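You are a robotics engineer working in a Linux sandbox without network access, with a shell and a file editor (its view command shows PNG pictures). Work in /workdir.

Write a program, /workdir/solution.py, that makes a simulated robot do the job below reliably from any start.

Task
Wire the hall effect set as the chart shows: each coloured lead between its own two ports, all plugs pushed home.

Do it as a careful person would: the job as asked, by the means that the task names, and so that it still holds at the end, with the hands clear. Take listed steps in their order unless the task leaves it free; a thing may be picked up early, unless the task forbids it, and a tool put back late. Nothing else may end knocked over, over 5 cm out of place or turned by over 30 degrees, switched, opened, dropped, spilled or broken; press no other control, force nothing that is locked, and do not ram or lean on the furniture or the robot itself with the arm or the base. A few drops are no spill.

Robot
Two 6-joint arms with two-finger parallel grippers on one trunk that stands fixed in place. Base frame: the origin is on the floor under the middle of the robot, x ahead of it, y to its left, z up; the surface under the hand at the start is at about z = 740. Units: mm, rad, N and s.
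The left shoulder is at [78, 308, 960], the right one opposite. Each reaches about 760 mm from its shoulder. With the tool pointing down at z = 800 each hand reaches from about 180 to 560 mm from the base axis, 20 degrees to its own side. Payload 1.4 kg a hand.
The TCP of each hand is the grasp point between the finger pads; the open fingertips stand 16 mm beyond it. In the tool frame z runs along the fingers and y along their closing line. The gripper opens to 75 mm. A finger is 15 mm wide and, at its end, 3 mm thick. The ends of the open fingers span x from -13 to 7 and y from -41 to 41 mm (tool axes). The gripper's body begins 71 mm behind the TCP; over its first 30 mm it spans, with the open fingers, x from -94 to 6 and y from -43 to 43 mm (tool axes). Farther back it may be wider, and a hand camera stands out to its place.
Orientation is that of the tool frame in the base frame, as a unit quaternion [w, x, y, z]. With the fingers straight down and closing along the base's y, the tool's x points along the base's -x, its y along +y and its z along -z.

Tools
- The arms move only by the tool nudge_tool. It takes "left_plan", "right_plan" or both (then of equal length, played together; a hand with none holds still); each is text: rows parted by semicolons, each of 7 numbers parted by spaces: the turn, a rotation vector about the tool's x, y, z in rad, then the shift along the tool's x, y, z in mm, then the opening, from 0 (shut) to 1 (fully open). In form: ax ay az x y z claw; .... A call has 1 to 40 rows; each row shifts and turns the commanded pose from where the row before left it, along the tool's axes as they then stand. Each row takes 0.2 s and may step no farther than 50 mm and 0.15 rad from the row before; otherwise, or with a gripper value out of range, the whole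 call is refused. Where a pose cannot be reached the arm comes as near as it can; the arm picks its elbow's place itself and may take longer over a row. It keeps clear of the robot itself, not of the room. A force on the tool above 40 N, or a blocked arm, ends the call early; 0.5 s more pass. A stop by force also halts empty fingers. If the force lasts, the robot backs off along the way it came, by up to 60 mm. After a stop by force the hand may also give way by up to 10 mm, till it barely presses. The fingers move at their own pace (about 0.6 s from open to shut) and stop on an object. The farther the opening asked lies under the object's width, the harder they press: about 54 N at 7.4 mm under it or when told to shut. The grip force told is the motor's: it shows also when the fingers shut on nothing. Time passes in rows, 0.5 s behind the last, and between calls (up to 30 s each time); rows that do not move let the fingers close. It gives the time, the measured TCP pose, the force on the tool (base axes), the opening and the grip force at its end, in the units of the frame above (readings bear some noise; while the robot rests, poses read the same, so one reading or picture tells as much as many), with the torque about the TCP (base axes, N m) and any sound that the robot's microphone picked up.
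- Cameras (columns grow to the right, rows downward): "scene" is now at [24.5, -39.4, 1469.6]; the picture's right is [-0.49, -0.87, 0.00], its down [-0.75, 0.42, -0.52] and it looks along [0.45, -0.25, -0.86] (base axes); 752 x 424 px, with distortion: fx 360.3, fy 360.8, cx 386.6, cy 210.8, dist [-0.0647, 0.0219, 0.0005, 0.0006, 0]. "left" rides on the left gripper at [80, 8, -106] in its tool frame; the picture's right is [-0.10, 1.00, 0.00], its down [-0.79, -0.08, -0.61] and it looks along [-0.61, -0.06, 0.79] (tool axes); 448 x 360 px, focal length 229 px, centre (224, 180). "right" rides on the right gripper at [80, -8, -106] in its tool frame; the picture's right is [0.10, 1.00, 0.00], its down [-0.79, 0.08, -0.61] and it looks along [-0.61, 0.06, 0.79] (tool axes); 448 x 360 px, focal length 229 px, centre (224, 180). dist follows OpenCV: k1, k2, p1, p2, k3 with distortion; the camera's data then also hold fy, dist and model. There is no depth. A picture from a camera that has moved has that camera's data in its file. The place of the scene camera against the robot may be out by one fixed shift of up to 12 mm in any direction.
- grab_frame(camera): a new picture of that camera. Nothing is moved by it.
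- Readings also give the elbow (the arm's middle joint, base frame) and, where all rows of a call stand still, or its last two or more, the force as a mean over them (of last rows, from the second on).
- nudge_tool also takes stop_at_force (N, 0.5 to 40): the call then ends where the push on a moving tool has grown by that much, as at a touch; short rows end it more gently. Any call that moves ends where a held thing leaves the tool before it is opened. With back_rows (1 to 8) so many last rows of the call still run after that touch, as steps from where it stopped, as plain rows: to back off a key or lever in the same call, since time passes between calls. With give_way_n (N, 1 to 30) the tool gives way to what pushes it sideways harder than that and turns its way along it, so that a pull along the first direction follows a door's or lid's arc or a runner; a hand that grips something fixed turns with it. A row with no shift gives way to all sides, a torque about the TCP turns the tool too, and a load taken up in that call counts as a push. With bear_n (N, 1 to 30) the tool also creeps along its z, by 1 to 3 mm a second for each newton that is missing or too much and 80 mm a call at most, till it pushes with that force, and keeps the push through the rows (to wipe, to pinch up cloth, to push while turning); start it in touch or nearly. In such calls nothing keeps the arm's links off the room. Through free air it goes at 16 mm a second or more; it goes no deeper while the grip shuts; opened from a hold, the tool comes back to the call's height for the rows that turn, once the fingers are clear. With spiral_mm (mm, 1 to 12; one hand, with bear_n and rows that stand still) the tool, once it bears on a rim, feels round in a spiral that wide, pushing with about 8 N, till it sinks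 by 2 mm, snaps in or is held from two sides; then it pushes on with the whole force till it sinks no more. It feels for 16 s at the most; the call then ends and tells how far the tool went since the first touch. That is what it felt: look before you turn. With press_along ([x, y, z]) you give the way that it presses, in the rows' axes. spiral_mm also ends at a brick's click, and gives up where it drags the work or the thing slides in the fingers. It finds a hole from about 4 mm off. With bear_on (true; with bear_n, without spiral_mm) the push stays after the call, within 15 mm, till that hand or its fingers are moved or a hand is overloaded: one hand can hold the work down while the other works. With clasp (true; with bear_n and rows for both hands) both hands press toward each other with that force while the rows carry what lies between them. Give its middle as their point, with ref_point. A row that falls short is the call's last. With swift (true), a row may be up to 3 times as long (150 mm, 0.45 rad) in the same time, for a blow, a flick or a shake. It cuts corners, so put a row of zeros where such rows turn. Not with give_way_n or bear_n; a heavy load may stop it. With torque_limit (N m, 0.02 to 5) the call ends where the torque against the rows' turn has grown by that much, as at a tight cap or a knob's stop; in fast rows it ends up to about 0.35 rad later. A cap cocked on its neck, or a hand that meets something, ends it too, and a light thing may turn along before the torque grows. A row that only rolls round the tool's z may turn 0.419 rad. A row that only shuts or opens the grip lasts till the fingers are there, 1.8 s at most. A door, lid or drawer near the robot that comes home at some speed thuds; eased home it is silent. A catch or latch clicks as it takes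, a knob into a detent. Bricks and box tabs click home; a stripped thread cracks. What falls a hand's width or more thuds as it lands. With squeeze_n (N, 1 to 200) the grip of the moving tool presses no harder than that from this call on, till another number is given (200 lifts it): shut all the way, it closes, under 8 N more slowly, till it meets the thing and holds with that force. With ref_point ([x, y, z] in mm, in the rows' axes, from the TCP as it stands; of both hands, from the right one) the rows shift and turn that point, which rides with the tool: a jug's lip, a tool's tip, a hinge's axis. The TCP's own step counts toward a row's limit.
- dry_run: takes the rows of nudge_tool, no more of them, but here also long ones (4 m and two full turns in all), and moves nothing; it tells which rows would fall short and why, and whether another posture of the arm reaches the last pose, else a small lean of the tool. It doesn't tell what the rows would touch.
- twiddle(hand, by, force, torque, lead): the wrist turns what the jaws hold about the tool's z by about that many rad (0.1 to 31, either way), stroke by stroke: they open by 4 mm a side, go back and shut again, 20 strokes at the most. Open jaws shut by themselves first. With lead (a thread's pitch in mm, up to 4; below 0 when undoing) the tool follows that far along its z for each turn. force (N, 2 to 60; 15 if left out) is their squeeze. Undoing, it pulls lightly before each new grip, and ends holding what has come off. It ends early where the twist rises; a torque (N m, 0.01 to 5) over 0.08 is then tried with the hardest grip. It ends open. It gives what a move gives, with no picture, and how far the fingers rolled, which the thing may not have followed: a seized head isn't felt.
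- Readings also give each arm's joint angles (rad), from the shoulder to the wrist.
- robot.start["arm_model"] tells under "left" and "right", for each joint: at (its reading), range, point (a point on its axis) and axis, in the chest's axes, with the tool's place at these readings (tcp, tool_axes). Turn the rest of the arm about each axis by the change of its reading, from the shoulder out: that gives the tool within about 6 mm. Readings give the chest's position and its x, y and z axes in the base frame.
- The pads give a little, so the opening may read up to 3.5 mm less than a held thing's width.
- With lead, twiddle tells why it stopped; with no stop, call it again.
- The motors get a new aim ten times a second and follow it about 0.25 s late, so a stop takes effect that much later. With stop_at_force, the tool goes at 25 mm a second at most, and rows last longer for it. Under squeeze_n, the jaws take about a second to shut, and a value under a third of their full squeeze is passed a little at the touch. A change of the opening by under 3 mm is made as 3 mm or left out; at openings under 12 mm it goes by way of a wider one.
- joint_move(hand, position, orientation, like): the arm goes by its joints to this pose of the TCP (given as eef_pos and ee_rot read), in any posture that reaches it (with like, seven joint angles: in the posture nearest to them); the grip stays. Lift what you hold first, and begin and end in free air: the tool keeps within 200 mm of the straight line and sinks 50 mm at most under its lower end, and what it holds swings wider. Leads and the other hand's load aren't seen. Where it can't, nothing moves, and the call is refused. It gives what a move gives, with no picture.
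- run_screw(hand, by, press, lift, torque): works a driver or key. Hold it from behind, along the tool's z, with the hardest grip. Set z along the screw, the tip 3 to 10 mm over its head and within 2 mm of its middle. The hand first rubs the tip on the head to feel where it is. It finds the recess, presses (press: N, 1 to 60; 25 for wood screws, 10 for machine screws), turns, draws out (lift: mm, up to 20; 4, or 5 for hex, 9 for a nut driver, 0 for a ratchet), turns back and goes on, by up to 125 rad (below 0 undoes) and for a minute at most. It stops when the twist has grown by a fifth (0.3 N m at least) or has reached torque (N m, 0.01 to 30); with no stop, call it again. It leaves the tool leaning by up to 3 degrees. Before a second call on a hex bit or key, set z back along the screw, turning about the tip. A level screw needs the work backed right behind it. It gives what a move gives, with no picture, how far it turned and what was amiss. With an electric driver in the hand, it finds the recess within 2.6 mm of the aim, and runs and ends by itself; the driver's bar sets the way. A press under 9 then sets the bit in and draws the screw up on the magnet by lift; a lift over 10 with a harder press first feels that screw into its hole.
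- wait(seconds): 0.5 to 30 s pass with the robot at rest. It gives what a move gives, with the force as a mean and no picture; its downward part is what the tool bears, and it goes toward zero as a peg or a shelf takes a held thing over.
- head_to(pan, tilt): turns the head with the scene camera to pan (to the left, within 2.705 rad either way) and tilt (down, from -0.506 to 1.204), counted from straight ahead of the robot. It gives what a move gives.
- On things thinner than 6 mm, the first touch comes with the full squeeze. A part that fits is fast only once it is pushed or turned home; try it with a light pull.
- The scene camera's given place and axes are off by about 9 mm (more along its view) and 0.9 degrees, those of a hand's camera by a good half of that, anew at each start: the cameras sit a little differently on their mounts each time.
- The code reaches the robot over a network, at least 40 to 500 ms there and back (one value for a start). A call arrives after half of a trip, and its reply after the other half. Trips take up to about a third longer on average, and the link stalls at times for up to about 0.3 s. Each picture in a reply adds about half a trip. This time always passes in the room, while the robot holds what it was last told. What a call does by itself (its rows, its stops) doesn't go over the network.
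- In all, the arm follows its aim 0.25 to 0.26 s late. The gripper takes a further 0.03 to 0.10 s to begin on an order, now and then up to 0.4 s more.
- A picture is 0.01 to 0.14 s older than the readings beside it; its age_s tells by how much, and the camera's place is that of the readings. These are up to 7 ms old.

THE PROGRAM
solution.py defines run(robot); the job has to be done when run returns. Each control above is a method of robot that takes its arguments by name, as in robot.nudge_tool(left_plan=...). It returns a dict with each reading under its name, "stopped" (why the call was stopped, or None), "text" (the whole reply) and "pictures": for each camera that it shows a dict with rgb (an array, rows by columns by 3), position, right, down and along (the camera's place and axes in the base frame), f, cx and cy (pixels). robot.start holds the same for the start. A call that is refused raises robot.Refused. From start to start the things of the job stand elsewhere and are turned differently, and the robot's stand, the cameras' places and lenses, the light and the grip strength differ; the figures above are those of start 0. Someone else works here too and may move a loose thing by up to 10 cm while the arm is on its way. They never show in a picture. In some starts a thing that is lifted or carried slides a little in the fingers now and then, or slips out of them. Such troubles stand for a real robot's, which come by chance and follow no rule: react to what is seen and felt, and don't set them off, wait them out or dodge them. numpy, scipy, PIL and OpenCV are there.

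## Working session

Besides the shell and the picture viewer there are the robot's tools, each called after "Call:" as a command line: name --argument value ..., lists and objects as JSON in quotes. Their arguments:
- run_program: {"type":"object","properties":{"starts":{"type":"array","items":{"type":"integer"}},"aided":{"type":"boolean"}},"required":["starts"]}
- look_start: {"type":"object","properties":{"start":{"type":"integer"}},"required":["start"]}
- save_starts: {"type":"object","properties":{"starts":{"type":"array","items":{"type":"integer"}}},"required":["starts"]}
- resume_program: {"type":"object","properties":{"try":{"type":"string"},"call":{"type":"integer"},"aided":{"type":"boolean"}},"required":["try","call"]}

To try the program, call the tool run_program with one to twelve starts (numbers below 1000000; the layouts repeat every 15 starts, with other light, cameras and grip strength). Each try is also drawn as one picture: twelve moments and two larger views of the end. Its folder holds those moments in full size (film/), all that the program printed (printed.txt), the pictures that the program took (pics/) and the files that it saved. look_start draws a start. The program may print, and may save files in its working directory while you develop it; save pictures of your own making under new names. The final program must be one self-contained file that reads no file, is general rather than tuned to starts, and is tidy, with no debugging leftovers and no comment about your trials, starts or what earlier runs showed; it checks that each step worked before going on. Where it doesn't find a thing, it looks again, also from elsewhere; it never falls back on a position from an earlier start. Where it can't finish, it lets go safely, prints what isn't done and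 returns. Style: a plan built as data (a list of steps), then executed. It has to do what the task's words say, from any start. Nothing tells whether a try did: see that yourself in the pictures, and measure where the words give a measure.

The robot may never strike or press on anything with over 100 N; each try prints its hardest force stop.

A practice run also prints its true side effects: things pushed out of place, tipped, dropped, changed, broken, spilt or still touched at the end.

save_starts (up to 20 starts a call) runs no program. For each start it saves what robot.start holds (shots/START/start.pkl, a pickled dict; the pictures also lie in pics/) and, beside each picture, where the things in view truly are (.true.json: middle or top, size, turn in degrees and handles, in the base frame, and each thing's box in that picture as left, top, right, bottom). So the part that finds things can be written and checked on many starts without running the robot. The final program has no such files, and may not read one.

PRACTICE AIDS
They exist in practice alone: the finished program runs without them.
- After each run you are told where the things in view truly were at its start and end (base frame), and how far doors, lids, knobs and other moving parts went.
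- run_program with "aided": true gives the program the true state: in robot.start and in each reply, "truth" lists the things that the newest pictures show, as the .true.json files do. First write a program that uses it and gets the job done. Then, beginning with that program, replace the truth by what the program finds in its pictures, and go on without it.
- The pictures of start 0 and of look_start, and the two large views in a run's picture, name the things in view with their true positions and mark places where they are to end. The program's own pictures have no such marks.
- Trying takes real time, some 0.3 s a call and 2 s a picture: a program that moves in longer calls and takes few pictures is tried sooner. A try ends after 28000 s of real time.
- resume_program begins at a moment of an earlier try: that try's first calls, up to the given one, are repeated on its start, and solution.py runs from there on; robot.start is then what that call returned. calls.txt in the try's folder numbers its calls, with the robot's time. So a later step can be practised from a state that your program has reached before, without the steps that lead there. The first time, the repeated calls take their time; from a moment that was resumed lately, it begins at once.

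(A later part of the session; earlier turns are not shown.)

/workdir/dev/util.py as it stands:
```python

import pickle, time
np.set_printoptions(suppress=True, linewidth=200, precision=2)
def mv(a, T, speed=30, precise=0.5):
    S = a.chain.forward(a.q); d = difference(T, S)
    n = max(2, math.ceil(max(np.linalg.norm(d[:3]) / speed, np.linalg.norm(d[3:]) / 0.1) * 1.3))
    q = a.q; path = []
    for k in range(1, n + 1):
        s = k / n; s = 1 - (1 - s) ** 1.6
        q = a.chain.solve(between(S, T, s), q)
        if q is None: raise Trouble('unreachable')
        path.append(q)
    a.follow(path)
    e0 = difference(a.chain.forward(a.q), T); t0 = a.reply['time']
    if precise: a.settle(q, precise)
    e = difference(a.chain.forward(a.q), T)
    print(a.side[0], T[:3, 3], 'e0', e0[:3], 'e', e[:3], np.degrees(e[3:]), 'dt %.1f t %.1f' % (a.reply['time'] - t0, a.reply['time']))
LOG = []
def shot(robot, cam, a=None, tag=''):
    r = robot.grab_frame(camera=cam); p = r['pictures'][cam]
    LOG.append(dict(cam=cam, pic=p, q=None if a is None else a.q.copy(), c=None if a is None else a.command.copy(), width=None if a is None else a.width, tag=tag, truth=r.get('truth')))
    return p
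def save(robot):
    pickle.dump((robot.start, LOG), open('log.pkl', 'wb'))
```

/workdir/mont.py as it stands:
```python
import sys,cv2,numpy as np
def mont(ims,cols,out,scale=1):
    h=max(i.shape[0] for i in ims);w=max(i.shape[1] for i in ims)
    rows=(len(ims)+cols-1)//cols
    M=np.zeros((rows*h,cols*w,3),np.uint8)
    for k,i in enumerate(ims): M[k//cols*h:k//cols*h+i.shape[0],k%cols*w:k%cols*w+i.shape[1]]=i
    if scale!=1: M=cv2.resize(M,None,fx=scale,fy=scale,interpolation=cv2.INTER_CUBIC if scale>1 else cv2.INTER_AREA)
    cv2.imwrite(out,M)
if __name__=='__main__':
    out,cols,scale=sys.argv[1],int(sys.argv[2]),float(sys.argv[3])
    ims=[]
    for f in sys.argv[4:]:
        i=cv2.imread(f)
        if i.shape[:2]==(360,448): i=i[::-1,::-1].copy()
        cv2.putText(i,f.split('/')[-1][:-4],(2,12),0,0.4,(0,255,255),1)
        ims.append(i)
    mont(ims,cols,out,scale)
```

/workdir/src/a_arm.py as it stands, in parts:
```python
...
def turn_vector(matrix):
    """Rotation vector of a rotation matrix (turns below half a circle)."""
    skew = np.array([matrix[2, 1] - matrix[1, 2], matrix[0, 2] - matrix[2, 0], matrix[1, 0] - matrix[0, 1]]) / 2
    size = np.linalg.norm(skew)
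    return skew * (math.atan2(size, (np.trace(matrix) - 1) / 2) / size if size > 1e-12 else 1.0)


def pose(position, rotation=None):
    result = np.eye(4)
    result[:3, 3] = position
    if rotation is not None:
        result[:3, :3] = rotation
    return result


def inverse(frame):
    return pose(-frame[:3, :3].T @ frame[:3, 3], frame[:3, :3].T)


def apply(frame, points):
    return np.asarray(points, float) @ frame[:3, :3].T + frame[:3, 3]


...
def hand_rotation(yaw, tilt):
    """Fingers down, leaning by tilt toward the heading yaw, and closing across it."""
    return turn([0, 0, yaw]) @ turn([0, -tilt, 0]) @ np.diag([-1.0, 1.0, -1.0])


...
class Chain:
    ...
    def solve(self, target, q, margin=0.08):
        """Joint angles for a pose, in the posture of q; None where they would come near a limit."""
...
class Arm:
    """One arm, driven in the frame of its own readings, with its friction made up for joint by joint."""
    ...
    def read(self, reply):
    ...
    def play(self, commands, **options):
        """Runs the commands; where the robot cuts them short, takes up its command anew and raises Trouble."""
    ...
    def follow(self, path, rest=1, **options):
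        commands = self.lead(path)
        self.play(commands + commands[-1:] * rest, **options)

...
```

Call:
run_program --starts '[0,2,8]' --aided true

```text
start 0: the program ran to its end; ended at 224 s after 164 calls; force stops 0; side effects: none; picture: runs/005_start0/film.png
truly, at the start (base frame, mm): blue lead middle [335.0, 130.0, 743.0]; blue plug middle [448.0, 176.0, 745.0], turned -88.0 degrees; blue plug middle [450.0, 91.0, 745.0], turned -88.0 degrees; red lead middle [342.0, 29.0, 743.0]; red plug middle [463.0, 48.0, 745.0], turned -101.0 degrees; red plug middle [446.0, -35.0, 745.0], turned -101.0 degrees; white lead middle [318.0, -25.0, 743.0]; white plug middle [436.0, 4.0, 745.0], turned -97.0 degrees; white plug middle [426.0, -81.0, 745.0], turned -97.0 degrees; black lead middle [395.0, -143.0, 743.0]; black plug middle [510.0, -101.0, 745.0], turned -91.0 degrees; black plug middle [509.0, -186.0, 745.0], turned -91.0 degrees; yellow lead middle [289.0, -243.0, 743.0]; yellow plug middle [408.0, -271.0, 745.0], turned -124.0 degrees; yellow plug middle [361.0, -342.0, 746.0], turned -123.0 degrees; green lead middle [376.0, -367.0, 743.0]
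truly, at the end (base frame, mm): blue lead middle [335.0, 130.0, 743.0]; blue plug middle [448.0, 176.0, 745.0], turned -88.0 degrees; blue plug middle [450.0, 91.0, 745.0], turned -88.0 degrees; red lead middle [342.0, 29.0, 743.0]; red plug middle [463.0, 48.0, 745.0], turned -101.0 degrees; red plug middle [446.0, -35.0, 745.0], turned -101.0 degrees; white lead middle [318.0, -25.0, 743.0]; white plug middle [436.0, 4.0, 745.0], turned -97.0 degrees; white plug middle [426.0, -81.0, 745.0], turned -97.0 degrees; black lead middle [395.0, -143.0, 743.0]; black plug middle [510.0, -101.0, 745.0], turned -91.0 degrees; black plug middle [509.0, -186.0, 745.0], turned -91.0 degrees; yellow lead middle [289.0, -243.0, 743.0]; yellow plug middle [408.0, -271.0, 745.0], turned -124.0 degrees; yellow plug middle [361.0, -342.0, 746.0], turned -123.0 degrees; green lead middle [376.0, -367.0, 743.0]
.75] e [-0.98 -0.27 -2.1 ] [ 0.07  0.03 -0.22] dt 5.1 t 54.0
l [400.  60. 850.] e0 [-3.95 -0.59 -1.41] e [ 2.01 -0.41  2.51] [-0.18 -0.36 -0.01] dt 5.2 t 63.1
l [380. 120. 800.] e0 [-2.37  0.3   1.01] e [-2.41 -0.22 -0.2 ] [ 0.18  0.29 -0.05] dt 5.5 t 71.7
l [430. 280. 800.] e0 [-1.08  0.64 -1.1 ] e [-1.16 -0.4  -1.16] [-0.03  0.06 -0.29] dt 5.2 t 79.7
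l [480. 330. 800.] e0 [ 0.67 -0.8   1.29] e [-0.02  0.23  0.12] [ 0.   -0.08 -0.11] dt 5.1 t 87.0
l [440. 180. 790.] e0 [-0.28  1.69 -0.6 ] e [-1.28 -0.76 -0.59] [-0.01  0.03  0.03] dt 5.2 t 94.8
l [450. 100. 900.] e0 [0.23 1.12 2.38] e [1.27 0.3  0.19] [ 0.16 -0.19 -0.29] dt 5.2 t 102.8
l [360.   0. 880.] e0 [-0.81  1.67 -3.58] e [-1.2   0.01 -6.3 ] [ 0.51  0.49 -0.4 ] dt 5.2 t 110.4
[ 7.79 22.35 15.46 20.62 17.93 15.49] [ -7.81 -31.2  -22.16 -27.29 -15.43 -19.74]
l [230. 480. 980.] e0 [ 0.3   1.11 -2.57] e [ 0.3   1.11 -2.57] [-0.26  0.21 -0.27] dt 0.0 t 116.3
r [ 380. -310.  900.] e0 [-0.07  0.58 -1.49] e [-1.53  0.53 -0.63] [0.03 0.32 0.14] dt 5.3 t 124.9
r [ 420. -210.  860.] e0 [-0.04  1.46 -0.67] e [-0.63 -0.8   0.5 ] [-0.03  0.19 -0.46] dt 5.1 t 132.2
r [ 470. -260.  820.] e0 [-1.06  2.79 -1.31] e [0.09 0.2  0.01] [-0.16  0.02  0.14] dt 2.6 t 137.2
r [ 490. -190.  795.] e0 [0.39 0.59 0.84] e [ 0.11 -0.16 -0.63] [ 0.01 -0.03 -0.24] dt 5.3 t 144.8
r [ 490. -100.  795.] e0 [0.37 1.1  2.4 ] e [-0.02  0.06 -0.87] [-0.14  0.09  0.2 ] dt 5.1 t 151.8
r [480. -40. 795.] e0 [-1.27  0.93  0.47] e [-0.58  0.8  -0.17] [-0.11 -0.04  0.24] dt 5.2 t 158.8
r [430. -60. 790.] e0 [ 1.64 -1.74 -2.92] e [1.79 0.63 1.66] [ 0.13 -0.35  0.11] dt 5.1 t 166.2
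r [ 400. -120.  850.] e0 [-1.28  2.33  0.52] e [-0.27  0.02 -1.96] [ 0.07 -0.06  0.01] dt 5.1 t 175.3
r [ 380. -180.  800.] e0 [-0.07  2.18  2.11] e [0.27 0.12 0.34] [ 0.05 -0.1  -0.15] dt 3.9 t 182.4
r [ 430. -340.  800.] e0 [ 0.03 -0.91 -0.38] e [1.96 1.3  0.38] [ 0.02 -0.36  0.47] dt 5.3 t 190.5
r [ 480. -390.  800.] e0 [ 0.67 -0.1   1.5 ] e [ 0.02 -0.32 -0.12] [ 0.12  0.13 -0.39] dt 2.7 t 195.3
r [ 440. -240.  790.] e0 [-2.08 -2.82 -4.4 ] e [-0.7  -1.78 -1.78] [-0.09  0.12  0.16] dt 5.2 t 203.1
r [ 450. -160.  900.] e0 [1.12 0.71 2.98] e [-2.64  0.3  -1.31] [-0.08  0.59  0.33] dt 5.2 t 211.2
r [360. -60. 880.] e0 [0.57 0.71 2.45] e [-0.75 -0.84 -2.73] [-0.28  0.4   0.04] dt 5.2 t 218.8
[ 5.81 26.36  5.03 18.54 14.96 17.95] [ -0.7  -30.89 -16.93 -16.34 -13.37 -15.32]
r [ 230. -480.  980.] e0 [ 2.61  0.67 -2.07] e [ 2.61  0.67 -2.07] [ 0.14 -0.03  0.54] dt 0.0 t 224.0

start 2: the program crashed; ended at 0 s after 0 calls; force stops 0; side effects: none; picture: runs/005_start2/film.png
truly, at the start (base frame, mm): blue lead middle [269.0, 215.0, 742.0]; blue plug middle [370.0, 283.0, 745.0], turned -77.0 degrees; blue plug middle [390.0, 200.0, 745.0], turned -77.0 degrees; red lead middle [337.0, 72.0, 743.0]; red plug middle [436.0, 144.0, 745.0], turned -72.0 degrees; red plug middle [459.0, 64.0, 745.0], turned -79.0 degrees; white lead middle [366.0, 59.0, 743.0]; white plug middle [481.0, 103.0, 745.0], turned -90.0 degrees; white plug middle [480.0, 17.0, 745.0], turned -85.0 degrees; black lead middle [385.0, -69.0, 743.0]; black plug middle [494.0, -15.0, 745.0], turned -84.0 degrees; black plug middle [503.0, -99.0, 745.0], turned -84.0 degrees; yellow lead middle [309.0, -154.0, 743.0]; yellow plug middle [431.0, -154.0, 745.0], turned -110.0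 degrees; yellow plug middle [402.0, -233.0, 745.0], turned -110.0 degrees; green lead middle [321.0, -292.0, 743.0]
truly, at the end (base frame, mm): blue lead middle [269.0, 215.0, 742.0]; blue plug middle [370.0, 283.0, 745.0], turned -77.0 degrees; blue plug middle [390.0, 200.0, 745.0], turned -77.0 degrees; red lead middle [337.0, 72.0, 743.0]; red plug middle [436.0, 144.0, 745.0], turned -72.0 degrees; red plug middle [459.0, 64.0, 745.0], turned -79.0 degrees; white lead middle [366.0, 59.0, 743.0]; white plug middle [481.0, 103.0, 745.0], turned -90.0 degrees; white plug middle [480.0, 17.0, 745.0], turned -85.0 degrees; black lead middle [385.0, -69.0, 743.0]; black plug middle [494.0, -15.0, 745.0], turned -84.0 degrees; black plug middle [503.0, -99.0, 745.0], turned -84.0 degrees; yellow lead middle [309.0, -154.0, 743.0]; yellow plug middle [431.0, -154.0, 745.0], turned -110.0 degrees; yellow plug middle [402.0, -233.0, 745.0], turned -110.0 degrees; green lead middle [321.0, -292.0, 743.0]
Traceback (most recent call last):
  File "solution.py", line 268, in run
    mv(A[s], pose([230, 480 * sg, 980], hand_rotation(0.6 * sg, 0)), precise=0)
    ~~^^^^^^^^^^^^^^^^^^^^^^^^^^^^^^^^^^^^^^^^^^^^^^^^^^^^^^^^^^^^^^^^^^^^^^^^^
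  File "solution.py", line 251, in mv
    if q is None: raise Trouble('unreachable')
                  ^^^^^^^^^^^^^^^^^^^^^^^^^^^^
<run_path>.Trouble: unreachable

start 8: the program crashed; ended at 0 s after 0 calls; force stops 0; side effects: none; picture: runs/005_start8/film.png
truly, at the start (base frame, mm): blue lead middle [336.0, 244.0, 744.0]; blue plug middle [427.0, 331.0, 745.0], turned -65.0 degrees; blue plug middle [455.0, 248.0, 746.0], turned -64.0 degrees; red lead middle [386.0, 180.0, 743.0]; red plug middle [508.0, 211.0, 745.0], turned -94.0 degrees; red plug middle [492.0, 128.0, 745.0], turned -95.0 degrees; white lead middle [354.0, 108.0, 743.0]; white plug middle [471.0, 74.0, 745.0], turned -125.0 degrees; white plug middle [422.0, 6.0, 745.0], turned -126.0 degrees; black lead middle [379.0, -113.0, 743.0]; black plug middle [492.0, -65.0, 745.0], turned -87.0 degrees; black plug middle [496.0, -150.0, 745.0], turned -87.0 degrees; yellow lead middle [261.0, -199.0, 743.0]; yellow plug middle [372.0, -146.0, 746.0], turned -86.0 degrees; yellow plug middle [378.0, -235.0, 745.0], turned -86.0 degrees; green lead middle [319.0, -302.0, 743.0]
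truly, at the end (base frame, mm): blue lead middle [336.0, 244.0, 744.0]; blue plug middle [427.0, 331.0, 745.0], turned -65.0 degrees; blue plug middle [455.0, 248.0, 746.0], turned -64.0 degrees; red lead middle [386.0, 180.0, 743.0]; red plug middle [508.0, 211.0, 745.0], turned -94.0 degrees; red plug middle [492.0, 128.0, 745.0], turned -95.0 degrees; white lead middle [354.0, 108.0, 743.0]; white plug middle [471.0, 74.0, 745.0], turned -125.0 degrees; white plug middle [422.0, 6.0, 745.0], turned -126.0 degrees; black lead middle [379.0, -113.0, 743.0]; black plug middle [492.0, -65.0, 745.0], turned -87.0 degrees; black plug middle [496.0, -150.0, 745.0], turned -87.0 degrees; yellow lead middle [261.0, -199.0, 743.0]; yellow plug middle [372.0, -146.0, 746.0], turned -86.0 degrees; yellow plug middle [378.0, -235.0, 745.0], turned -86.0 degrees; green lead middle [319.0, -302.0, 743.0]
Traceback (most recent call last):
  File "solution.py", line 268, in run
    mv(A[s], pose([230, 480 * sg, 980], hand_rotation(0.6 * sg, 0)), precise=0)
    ~~^^^^^^^^^^^^^^^^^^^^^^^^^^^^^^^^^^^^^^^^^^^^^^^^^^^^^^^^^^^^^^^^^^^^^^^^^
  File "solution.py", line 251, in mv
    if q is None: raise Trouble('unreachable')
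                  ^^^^^^^^^^^^^^^^^^^^^^^^^^^^
<run_path>.Trouble: unreachable
```

```bash
cd /workdir; ls runs; d=$(ls -d runs/* | tail -1); cat $d/printed.txt | cut -c1-200
```

```text
002_start0
003_start0
004_start0
005_start0
005_start2
005_start8
Traceback (most recent call last):
  File "solution.py", line 268, in run
    mv(A[s], pose([230, 480 * sg, 980], hand_rotation(0.6 * sg, 0)), precise=0)
    ~~^^^^^^^^^^^^^^^^^^^^^^^^^^^^^^^^^^^^^^^^^^^^^^^^^^^^^^^^^^^^^^^^^^^^^^^^^
  File "solution.py", line 251, in mv
    if q is None: raise Trouble('unreachable')
                  ^^^^^^^^^^^^^^^^^^^^^^^^^^^^
<run_path>.Trouble: unreachable
```

```bash
cd /workdir; cat > dev/fr.py <<'EOF'
def run(robot):
    a = Arm(robot, 'right')
    q = a.chain.solve(pose([480, -200, 850], hand_rotation(0, .45)), a.q)
    a.follow([a.q + (q - a.q) * k / 10 for k in range(1, 11)])
    D = []
    def step(c, rest=0, tag=''):
        a.play([c] * (1 + rest)); D.append((tag, c.copy(), a.q.copy(), a.reply['time']))
    c = a.command.copy()
    amp = np.array([1, 2.2, 2, 2.5, 2, 2]) * 1e-3
    for sg, n in ((1, 30), (-1, 45), (1, 40)):
        for k in range(n):
            c = c + sg * amp; step(c, tag='ramp')
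    for rest in (0, 3):
        for big in (22, 26, 30, 34):
            for sg in (-1, 1):
                c = c + sg * amp * big; step(c, rest, 'jump'); step(c, 0, 'after'); 
    pickle.dump(D, open('fr.pkl', 'wb'))
EOF
cat src/a_arm.py dev/util.py dev/fr.py > solution.py; python3 -c "import matplotlib; print(matplotlib.__version__)"
```

```text
Traceback (most recent call last):
  File "<string>", line 1, in <module>
    import matplotlib; print(matplotlib.__version__)
    ^^^^^^^^^^^^^^^^^
ModuleNotFoundError: No module named 'matplotlib'
```

Call:
run_program --starts '[0]'

```text
start 0: the program ran to its end; ended at 145 s after 148 calls; force stops 0; side effects: none; picture: runs/006_start0/film.png
truly, at the start (base frame, mm): blue lead middle [335.0, 130.0, 743.0]; blue plug middle [448.0, 176.0, 745.0], turned -88.0 degrees; blue plug middle [450.0, 91.0, 745.0], turned -88.0 degrees; red lead middle [342.0, 29.0, 743.0]; red plug middle [463.0, 48.0, 745.0], turned -101.0 degrees; red plug middle [446.0, -35.0, 745.0], turned -101.0 degrees; white lead middle [318.0, -25.0, 743.0]; white plug middle [436.0, 4.0, 745.0], turned -97.0 degrees; white plug middle [426.0, -81.0, 745.0], turned -97.0 degrees; black lead middle [395.0, -143.0, 743.0]; black plug middle [510.0, -101.0, 745.0], turned -91.0 degrees; black plug middle [509.0, -186.0, 745.0], turned -91.0 degrees; yellow lead middle [289.0, -243.0, 743.0]; yellow plug middle [408.0, -271.0, 745.0], turned -124.0 degrees; yellow plug middle [361.0, -342.0, 746.0], turned -123.0 degrees; green lead middle [376.0, -367.0, 743.0]
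truly, at the end (base frame, mm): blue lead middle [335.0, 130.0, 743.0]; blue plug middle [448.0, 176.0, 745.0], turned -88.0 degrees; blue plug middle [450.0, 91.0, 745.0], turned -88.0 degrees; red lead middle [342.0, 29.0, 743.0]; red plug middle [463.0, 48.0, 745.0], turned -101.0 degrees; red plug middle [446.0, -35.0, 745.0], turned -101.0 degrees; white lead middle [318.0, -25.0, 743.0]; white plug middle [436.0, 4.0, 745.0], turned -97.0 degrees; white plug middle [426.0, -81.0, 745.0], turned -97.0 degrees; black lead middle [395.0, -143.0, 743.0]; black plug middle [510.0, -101.0, 745.0], turned -91.0 degrees; black plug middle [509.0, -186.0, 745.0], turned -91.0 degrees; yellow lead middle [289.0, -243.0, 743.0]; yellow plug middle [408.0, -271.0, 745.0], turned -124.0 degrees; yellow plug middle [361.0, -342.0, 746.0], turned -123.0 degrees; green lead middle [376.0, -367.0, 743.0]
```

```bash
cd /workdir; d=$(ls -d runs/* | tail -1); python3 - $d <<'EOF'
import pickle,sys,numpy as np,cv2
np.set_printoptions(suppress=True,linewidth=200,precision=1)
D=pickle.load(open(sys.argv[1]+'/fr.pkl','rb'))
C=np.array([d[1] for d in D])*1e3;Q=np.array([d[2] for d in D])*1e3
im=np.full((800,1500,3),255,np.uint8)
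for j in range(6):
    ox,oy=(j%3)*500,(j//3)*400
    c=C[:,j]-C[:,j].mean();q=Q[:,j]-C[:,j].mean(); s=3.3 if j else 7
    P=np.c_[ox+250+c*s,oy+200-q*s].astype(int)
    cv2.polylines(im,[P[:115]],False,(200,0,0),1)
    for k,p in enumerate(P): cv2.circle(im,tuple(int(v) for v in p),2,(200,0,0) if k<115 else (0,0,255) if D[k][0]=='jump' else (0,160,0),-1)
    cv2.line(im,(ox+50,oy+400),(ox+450,oy),(200,200,200))
cv2.imwrite('v/a.png',im)
for k in range(114,len(D)): print(D[k][0],C[k]-Q[k],Q[k]-Q[k-1])
EOF
```

```text
ramp [10.5 19.1 13.3 22.6 18.  14.9] [-0.2  3.4  0.1  5.4  1.9  5.5]
jump [ -4.1 -23.9 -10.  -26.7 -20.7 -16.6] [ -7.4  -5.4 -20.7  -5.7  -5.3 -12.5]
after [ -4.1 -23.9  -9.6 -26.4 -19.3 -14.7] [-0.1  0.  -0.4 -0.3 -1.5 -1.9]
jump [ 6.6 19.4 17.  23.4 16.7 17.9] [11.3  5.1 17.4  5.2  8.1 11.4]
after [ 5.  19.  16.6 22.7 12.6 14.8] [1.6 0.4 0.5 0.6 4.1 3. ]
jump [-10.7 -32.3 -15.2 -24.6 -23.5 -18.1] [-10.2  -5.9 -20.3 -17.7 -16.  -19.1]
after [ -7.8 -32.3 -14.3 -14.  -16.  -12.5] [ -2.9   0.   -0.9 -10.6  -7.5  -5.6]
jump [ 9.2 19.2 11.7 29.9 18.7 22.1] [ 9.   5.7 26.1 21.1 17.3 17.4]
after [ 9.2 18.5 11.3 28.1 15.  20.1] [0.  0.7 0.3 1.9 3.7 2. ]
jump [ -8.9 -37.7 -17.4 -22.6 -21.9 -15.3] [-11.9  -9.8 -31.3 -24.3 -23.1 -24.5]
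after [ -8.6 -37.6 -14.7 -18.8 -18.  -12.1] [-0.3 -0.1 -2.7 -3.8 -3.9 -3.2]
jump [ 9.1 20.  16.3 26.8 16.9 20.3] [12.2  8.3 28.9 29.3 25.1 27.6]
after [ 7.2 19.3 16.5 23.5 11.  16.4] [ 1.9  0.7 -0.2  3.4  6.   3.8]
jump [ -5.9 -39.2 -16.7 -25.6 -20.6 -16.4] [-20.9 -16.3 -34.8 -35.9 -36.4 -35.1]
after [ -4.4 -37.2 -12.1 -21.5 -13.6 -10.1] [-1.5 -2.  -4.6 -4.2 -7.  -6.3]
jump [ 8.5 18.3 16.7 30.5 23.9 22.3] [21.1 19.3 39.3 33.1 30.6 35.5]
after [ 7.8 16.3 16.2 22.7 16.  16.3] [0.7 1.9 0.5 7.7 7.9 6. ]
jump [ -6.  -27.1 -10.1 -18.2 -18.8  -9.1] [ -8.2  -5.  -17.7 -14.1  -9.2 -18.6]
after [ -6.  -27.   -9.9 -18.2 -18.8  -9.1] [-0.  -0.1 -0.2  0.   0.  -0. ]
jump [ 7.2 16.   8.2 26.6 12.4 13.5] [ 8.8  5.4 25.8 10.2 12.8 21.4]
after [ 6.7 15.9  8.  26.6 11.2 13.3] [ 0.5  0.2  0.2 -0.   1.1  0.2]
jump [ -8.6 -34.3  -9.1 -19.  -14.8 -14.1] [-10.7  -7.1 -34.8 -19.4 -26.  -24.6]
after [ -8.4 -33.9  -9.5 -16.5 -14.3 -14. ] [-0.2 -0.4  0.3 -2.5 -0.5 -0.1]
jump [ 7.7 16.8  6.6 25.2 17.2 16.8] [10.   6.5 35.9 23.3 20.5 21.2]
after [ 7.6 16.7  6.4 25.2 17.2 16.2] [0.1 0.1 0.2 0.  0.1 0.6]
jump [ -6.9 -32.8 -20.3 -17.3 -16.  -13.6] [-15.5 -16.5 -33.3 -32.5 -26.8 -30.3]
after [ -6.9 -32.5 -20.3 -16.8 -15.5 -13.6] [-0.  -0.3  0.  -0.5 -0.5  0.1]
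jump [ 8.9 21.2 13.4 22.7 14.1 14.7] [14.3 12.3 26.2 35.5 30.5 31.7]
after [ 8.8 21.  13.  22.7 14.1 14.6] [ 0.1  0.2  0.4 -0.  -0.   0.1]
jump [ -8.2 -38.2 -12.3 -20.1 -21.8 -14.2] [-17.  -15.6 -42.7 -42.2 -32.1 -39.1]
after [ -8.  -38.2 -11.4 -20.4 -22.  -14.1] [-0.2  0.1 -0.9  0.3  0.2 -0.2]
jump [10.4 16.8 15.6 25.1 17.6 16.4] [15.6 19.8 41.  39.5 28.4 37.5]
after [10.3 16.7 15.4 25.1 17.5 15.8] [0.1 0.1 0.2 0.  0.1 0.6]
```

View /workdir/v/a.png

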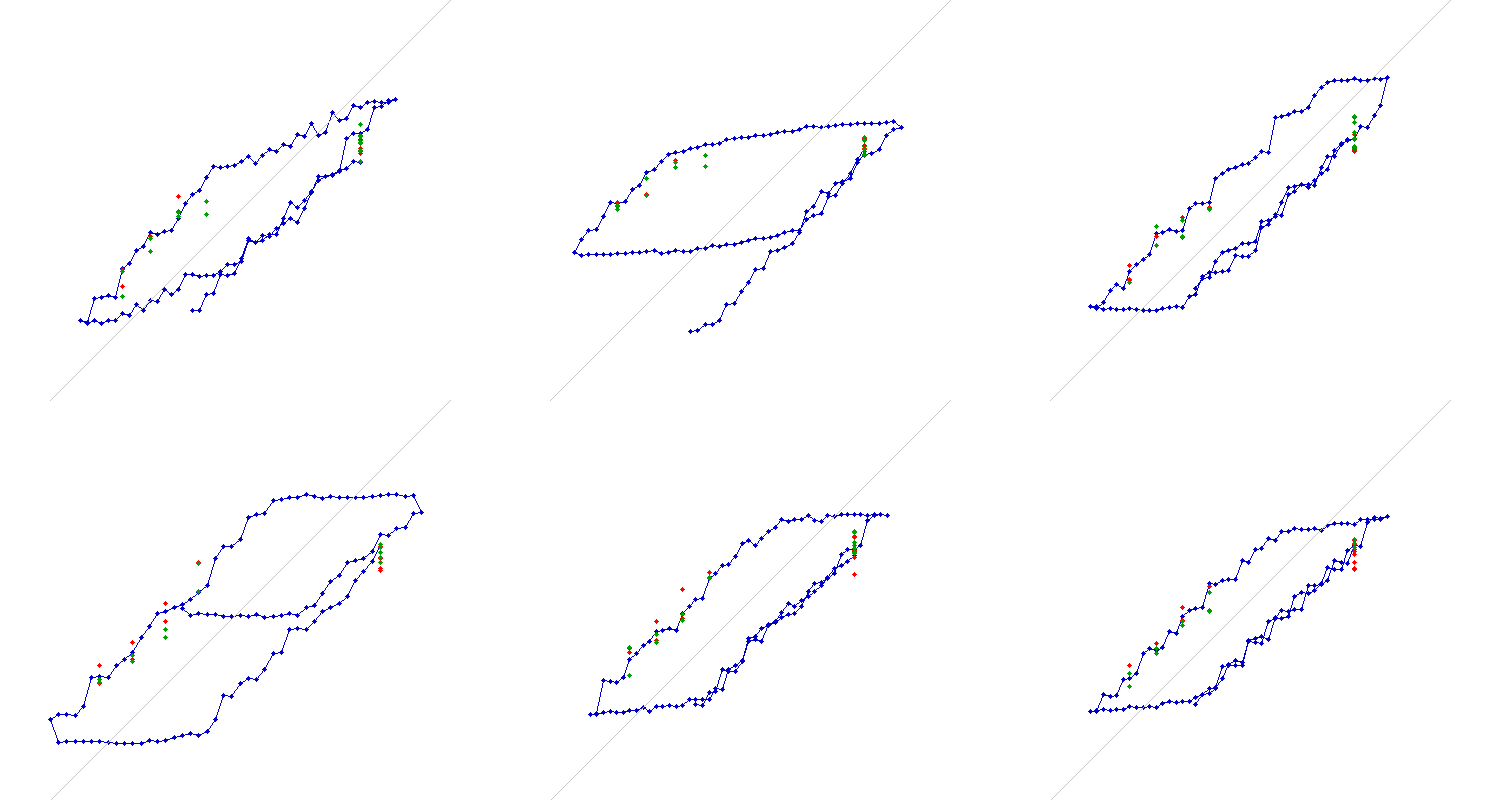

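```bash
cd /workdir
python3 - <<'EOF'
import pickle,numpy as np,cv2
from mont import mont
st,L=pickle.load(open('runs/005_start0/log.pkl','rb'))
ims=[l['pic']['rgb'][::-1,::-1,::-1] for l in L if l['cam']!='scene']
mont(ims[:10]+ims[14:24],5,'v/a.png',0.85)
EOF
```

```text
(no output)
```

View /workdir/v/a.png

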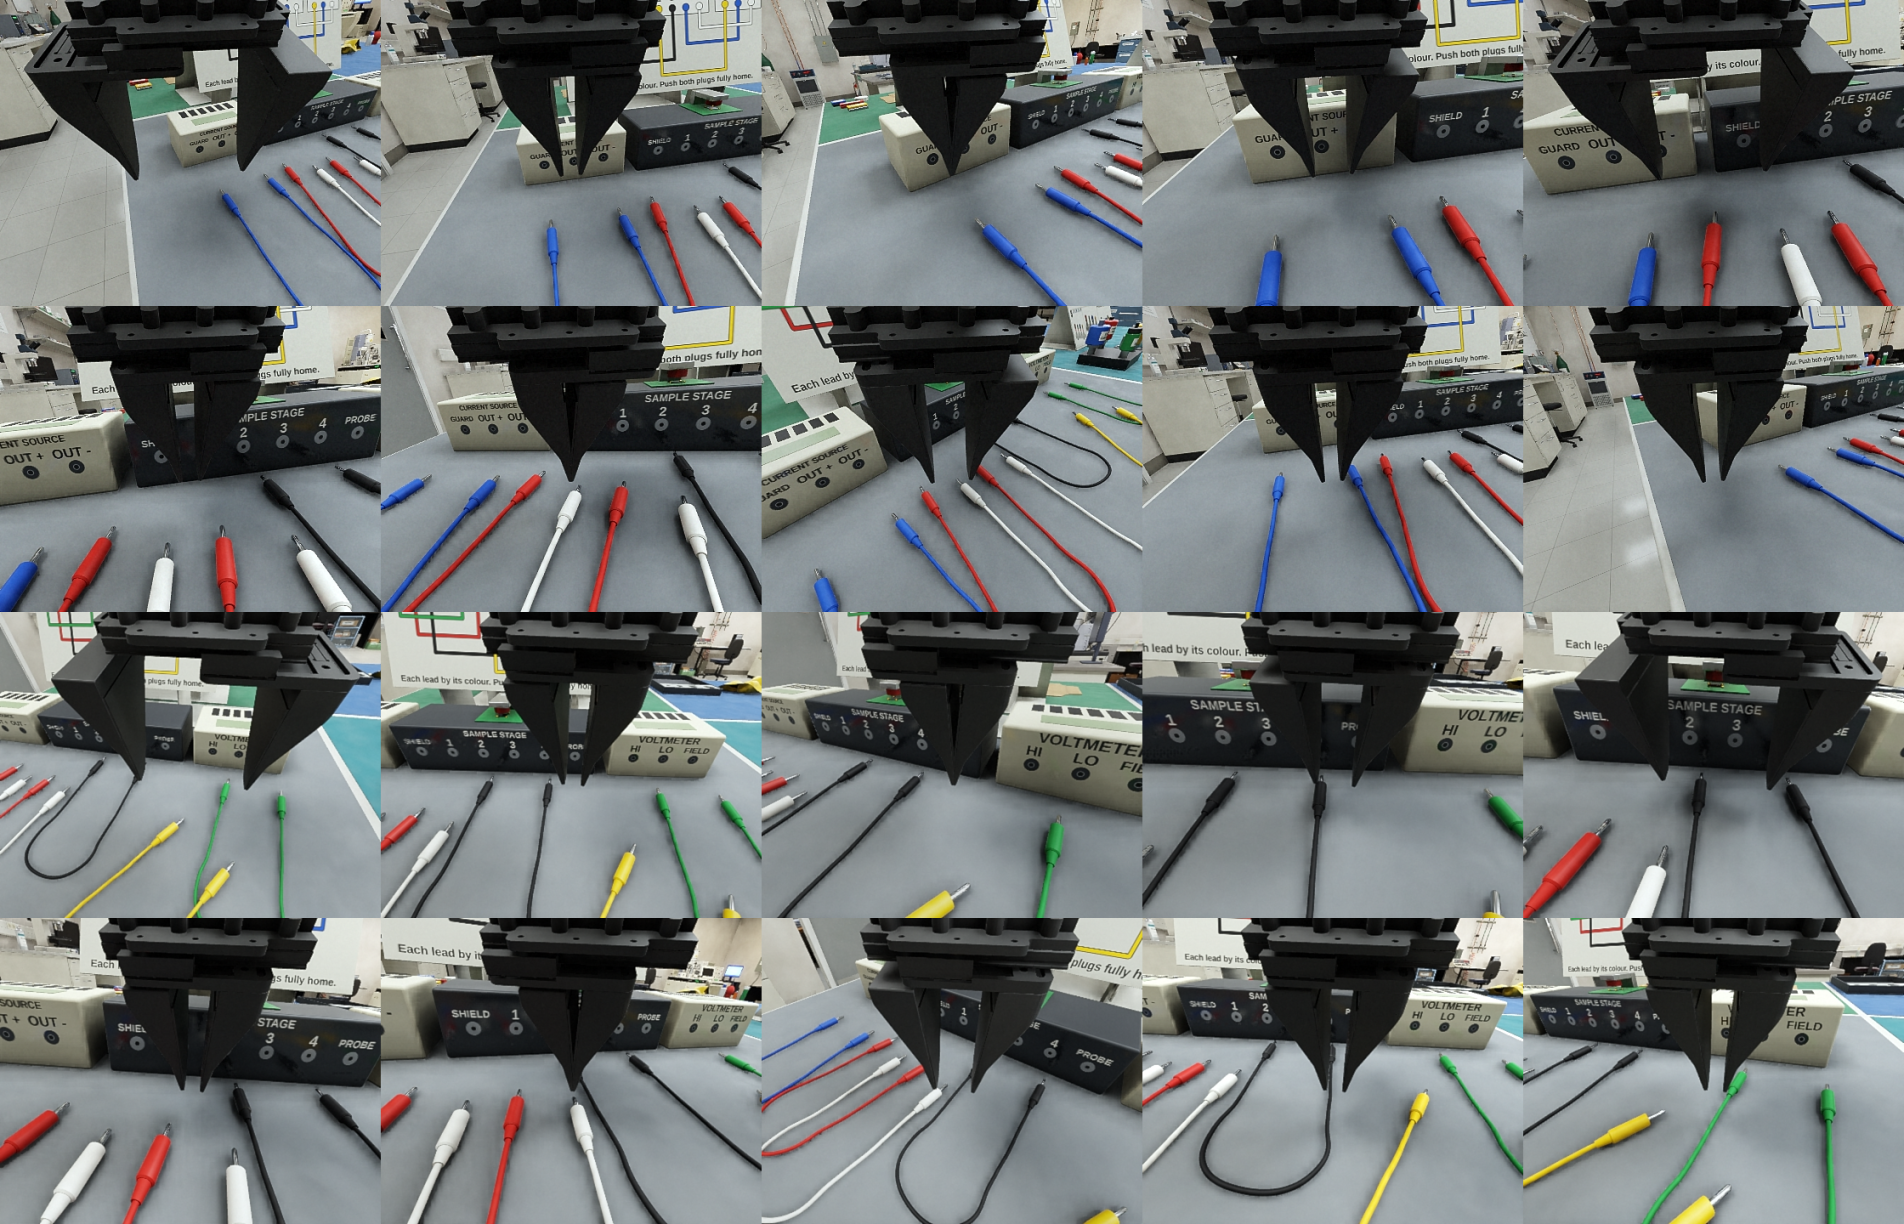

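```bash
cd /workdir; cat > src/b_view.py <<'EOF'


# ---------------------------------------------------------------- pictures


def camera_pose(picture):
    u, _, vt = np.linalg.svd(np.array([picture["right"], picture["down"], picture["along"]], float).T)
    return pose(picture["position"], u @ vt)


class View:
    """A picture with the best known pose of its camera."""

    def __init__(self, picture, frame=None):
        self.rgb = np.asarray(picture["rgb"], np.float32)
        self.grey = self.rgb.mean(axis=2)
        self.frame = camera_pose(picture) if frame is None else frame
        self.focal = np.array([picture["f"], picture.get("fy", picture["f"])], float)
        self.centre = np.array([picture["cx"], picture["cy"]], float) - 0.5
        self.dist = np.array(picture.get("dist", np.zeros(5)), float)

    def distort(self, flat):
        k1, k2, p1, p2, k3 = self.dist
        x, y = flat[..., 0], flat[..., 1]
        r2 = np.minimum(x * x + y * y, 2.5)
        radial = 1 + r2 * (k1 + r2 * (k2 + r2 * k3))
        return np.stack([x * radial + 2 * p1 * x * y + p2 * (r2 + 2 * x * x),
                         y * radial + 2 * p2 * x * y + p1 * (r2 + 2 * y * y)], axis=-1)

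    def project(self, points, frame=None):
        local = apply(inverse(self.frame if frame is None else frame), points)
        flat = local[..., :2] / np.maximum(local[..., 2:], 1e-3)
        return (self.distort(flat) if self.dist.any() else flat) * self.focal + self.centre

    def rays(self, pixels):
        wanted = (np.asarray(pixels, float) - self.centre) / self.focal
        flat = wanted.copy()
        for _ in range(8 if self.dist.any() else 0):
            flat += wanted - self.distort(flat)
        return np.concatenate([flat, np.ones_like(flat[..., :1])], axis=-1) @ self.frame[:3, :3].T

    def on_plane(self, pixels, point, normal):
        rays, eye = self.rays(pixels), self.frame[:3, 3]
        return eye + rays * (np.dot(np.asarray(point) - eye, normal) / (rays @ np.asarray(normal, float)))[..., None]

    def sees(self, pixels, margin=0):
        height, width = self.grey.shape
        return np.all((pixels >= margin) & (pixels <= np.array([width, height]) - 1 - margin), axis=-1)


def sample(image, pixels, outside=0.0):
    """Interpolated values of an image at an array of pixels."""
    flat = np.clip(pixels, -1e4, 1e4).astype(np.float32)
    grid = flat if flat.ndim == 3 else flat.reshape(1, -1, 2)
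    values = cv2.remap(image, grid, None, cv2.INTER_LINEAR, borderMode=cv2.BORDER_CONSTANT, borderValue=[outside] * 4)
    return values.reshape(pixels.shape[:-1] + image.shape[2:])


def plane_grid(origin, across, down, columns, rows):
    """Points origin + column * across + row * down, as an array of rows by columns."""
    return origin + np.asarray(columns)[None, :, None] * across + np.asarray(rows)[:, None, None] * down


def peaks(score, least, apart):
    """Rows and columns of the local maxima above least, the best first."""
    found = np.argwhere((score == ndimage.maximum_filter(score, size=apart)) & (score > least))
    return found[np.argsort(-score[tuple(found.T)])]


def peak_offset(score, row, column):
    """Where between the cells a maximum lies, as (rows, columns)."""
    offsets = []
    for line, at in ((score[:, column], row), (score[row], column)):
        bend = 2 * line[at] - line[at - 1] - line[at + 1] if 0 < at < len(line) - 1 else 0
        offsets.append((line[at + 1] - line[at - 1]) / (2 * bend) if bend > 1e-9 else 0.0)
    return np.array(offsets)


def correlate(image, pattern, mask, grain=1.0):
    """Normalised correlation with a pattern under a mask, at each place of the image."""
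    mask = (mask / mask.sum()).astype(np.float32)
    pattern = pattern - (pattern * mask).sum()
    pattern = (pattern * mask / math.sqrt((pattern ** 2 * mask).sum())).astype(np.float32)
    image = image - image.mean()
    spread = cv2.filter2D(image * image, -1, mask) - cv2.filter2D(image, -1, mask) ** 2
    return cv2.filter2D(image, -1, pattern) / np.sqrt(np.maximum(spread, 0) + grain ** 2)
EOF
cat > /tmp/ba.py <<'EOF'
exec(open('src/a_arm.py').read()); exec(open('src/b_view.py').read())
import pickle,sys
from mont import mont
np.set_printoptions(suppress=True,linewidth=200,precision=2)
st,L=pickle.load(open('runs/005_start0/log.pkl','rb'))
SY=np.array([292,246,200,115,69,23,-23,-69,-115,-200,-246,-292.]); DARK=np.abs(SY)>150
ROW=pose([562,-115,770])
def pattern(dark,scale,blur):
    n=int(10.5*scale); g=np.arange(-n,n+1)/scale; r=np.hypot(*np.meshgrid(g,g))
    ed=lambda R:1/(1+np.exp(np.clip((r-R)/(0.6*blur),-30,30)))
    return (-ed(7) if dark else ed(7)-ed(2.5)),(r<10).astype(np.float32)
def cands(v,row):
    cols=np.arange(-420,420,1.);rows=np.arange(-70,70,1.)
    G=plane_grid(row[:3,3],-row[:3,1],-row[:3,2],cols,rows); im=sample(v.grey,v.project(G))
    out=[]
    for dark in(0,1):
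        s=correlate(im,*pattern(dark,1,0.9))
        for r,c in peaks(s,0.72,9): out.append((dark,v.project(G[r,c]),s[r,c]))
    return out,im
def fine(v,row,uv,dark):
    P=v.on_plane(uv,row[:3,3],row[:3,0]); g=np.arange(-42,43)/3
    G=plane_grid(P,-row[:3,1],-row[:3,2],g,g); im=sample(v.grey,v.project(G))
    s=correlate(im,*pattern(dark,3,0.7)); w=s[33:52,33:52]; r,c=np.unravel_index(w.argmax(),w.shape); o=peak_offset(w,r,c)
    return v.project(P-row[:3,2]*(r+o[0]-9)/3-row[:3,1]*(c+o[1]-9)/3),w.max(),im
obs=[];ims=[];pat={0:[],1:[]}
S=apply(ROW,np.c_[0*SY,SY,0*SY])
for k,l in enumerate(L):
    if l['cam']=='scene': continue
    v=View(l['pic']); C,im=cands(v,ROW); F0=v.frame.copy()
    best=(0,)
    for (a,b) in itertools.combinations(range(len(C)),2):
        for i in np.flatnonzero(DARK==C[a][0]):
            if np.linalg.norm(v.project(S[i])-C[a][1])>60: continue
            for j in np.flatnonzero(DARK==C[b][0]):
                if i==j or np.linalg.norm(v.project(S[j])-C[b][1])>60: continue
                r1=v.rays(np.array([C[a][1],C[b][1]]));r1/=np.linalg.norm(r1,axis=1)[:,None]
                r2=S[[i,j]]-F0[:3,3];r2/=np.linalg.norm(r2,axis=1)[:,None]
                u,_,vt=np.linalg.svd(r2.T@r1);R=u@np.diag([1,1,np.linalg.det(u@vt)])@vt
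                ang=np.linalg.norm(turn_vector(R))
                if ang>0.2: continue
                uv=v.project(S,pose(F0[:3,3],R@F0[:3,:3])); m={}
                for n in range(12):
                    d=[np.linalg.norm(uv[n]-c[1]) if c[0]==DARK[n] else 99 for c in C]
                    if min(d)<7: m[n]=(int(np.argmin(d)),min(d))
                sc=sum(1-0.05*d for _,d in m.values())-ang*3
                if sc>best[0]: best=(sc,m,R)
    if best[0]<1: print(k,'none',len(C)); continue
    v.frame=pose(F0[:3,3],best[2]@F0[:3,:3]); o={}
    for n,(c,_) in best[1].items():
        uv,s,p=fine(v,ROW,C[c][1],DARK[n])
        if s>0.8: o[n]=uv
        if s>0.9 and np.linalg.norm(S[n]-F0[:3,3])<200: pat[int(DARK[n])].append(p)
    print(k,l['cam'],np.degrees(turn_vector(best[2])),list(o))
    obs.append((k,o,v.frame))
pickle.dump(obs,open('/tmp/obs.pkl','wb'))
mont([cv2.cvtColor(np.clip(p*1.5,0,255).astype(np.uint8),cv2.COLOR_GRAY2BGR) for p in pat[0][:8]+pat[1][:8]],8,'v/a.png',2.5)
EOF
PYTHONPATH=. python3 /tmp/ba.py
```

```text
Traceback (most recent call last):
  File "/tmp/ba.py", line 1, in <module>
    exec(open('src/a_arm.py').read()); exec(open('src/b_view.py').read())
    ~~~~^^^^^^^^^^^^^^^^^^^^^^^^^^^^^
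  File "<string>", line 4, in <module>
ModuleNotFoundError: No module named 'cv2'
```

View /workdir/v/a.png

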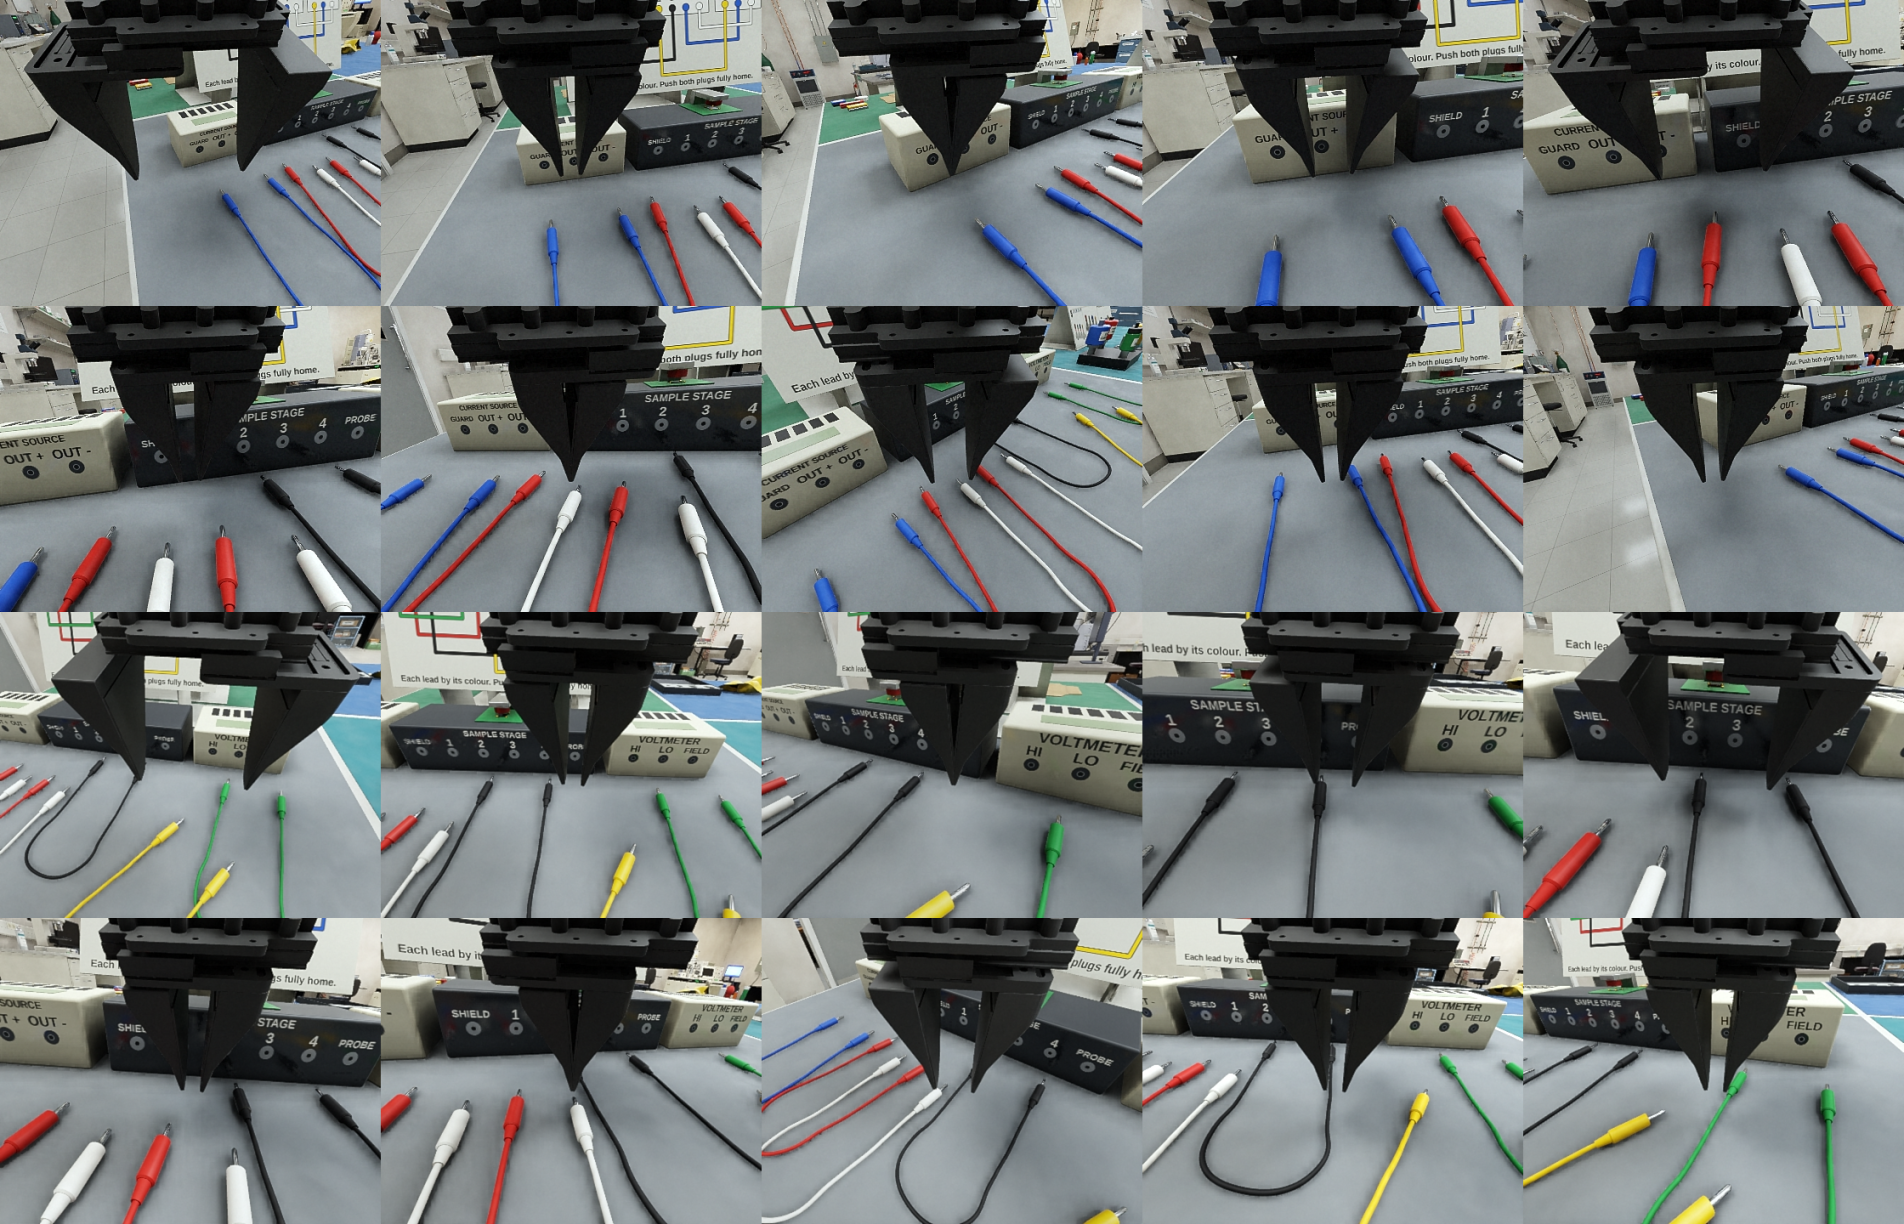

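```bash
cd /workdir; cp /tmp/ba.py ba.py; python3 ba.py
```

```text
1 left [ 2.32 -1.24 -1.8 ] [0, 1, 4, 5, 6, 7, 8]
2 left [ 2.23 -0.56 -1.7 ] [0, 2, 3, 4, 5, 6]
3 left [ 2.46 -1.19 -1.85] [0, 2, 3, 4, 5, 6, 7, 8, 9]
4 left [ 3.23 -0.55 -1.45] [0, 1, 3, 4]
5 left [ 2.15  0.21 -2.32] [0, 1, 3, 5, 6]
6 left [ 2.59  0.71 -2.52] [1, 2, 5, 6, 7, 8]
7 left [ 1.85  0.7  -2.21] [0, 1, 2, 4, 5, 6, 7]
8 left [ 1.39 -1.22 -3.19] [0, 1, 2, 4, 5, 10, 11]
9 left [ 2.07  0.06 -1.75] [3, 4, 5, 6, 7]
10 left [ 2.21 -0.43 -1.45] [2, 3, 4, 5, 6, 7, 8]
11 left [ 3.06 -0.45 -1.99] [0, 1]
12 left [ 2.9   0.56 -2.71] [1, 2]
13 left [ 1.74 -0.62 -2.21] [0, 1, 2, 3, 4, 5, 6, 7]
14 left [ 2.14 -0.55 -2.04] [0, 1, 2, 5, 6, 7, 8, 9, 10]
15 right [ 0.89  5.13 -5.38] [1, 2, 3, 4, 5, 8, 9, 10]
16 right [-0.32  4.75 -5.11] [3, 4, 5, 6, 7, 8, 9, 10, 11]
17 right [ 1.07  6.34 -4.86] [1, 2, 4, 5, 6, 7, 9, 10]
18 right [ 0.05  5.35 -3.45] [9, 10]
19 right [-1.77  5.24 -5.67] [3, 5, 6, 8]
20 right [-1.52  4.78 -4.37] [6, 7, 8]
21 right [-1.09  3.86 -3.63] [8, 9, 10, 11]
22 right [-3.29  3.9  -5.72] [4, 7, 8]
23 right [-0.39  4.75 -4.43] [3, 4, 5, 9, 10, 11]
24 right [ 2.26  6.06 -4.81] [5, 6, 7, 11]
25 right [ 3.21  4.6  -3.73] [8, 9]
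26 right [-0.21  4.18 -4.71] [6, 7, 8]
27 right [-2.47  2.96 -5.41] [2, 3, 4, 5, 6, 7, 8, 9, 10, 11]
28 right [-2.43  3.32 -5.35] [0, 1, 2, 3, 5, 7, 8, 9, 10]Traceback (most recent call last):
  File "/workdir/ba.py", line 56, in <module>
    mont([cv2.cvtColor(np.clip(p*1.5,0,255).astype(np.uint8),cv2.COLOR_GRAY2BGR) for p in pat[0][:8]+pat[1][:8]],8,'v/a.png',2.5)
    ~~~~^^^^^^^^^^^^^^^^^^^^^^^^^^^^^^^^^^^^^^^^^^^^^^^^^^^^^^^^^^^^^^^^^^^^^^^^^^^^^^^^^^^^^^^^^^^^^^^^^^^^^^^^^^^^^^^^^^^^^^^^^
  File "/workdir/mont.py", line 3, in mont
    h=max(i.shape[0] for i in ims);w=max(i.shape[1] for i in ims)
ValueError: max() iterable argument is empty
```

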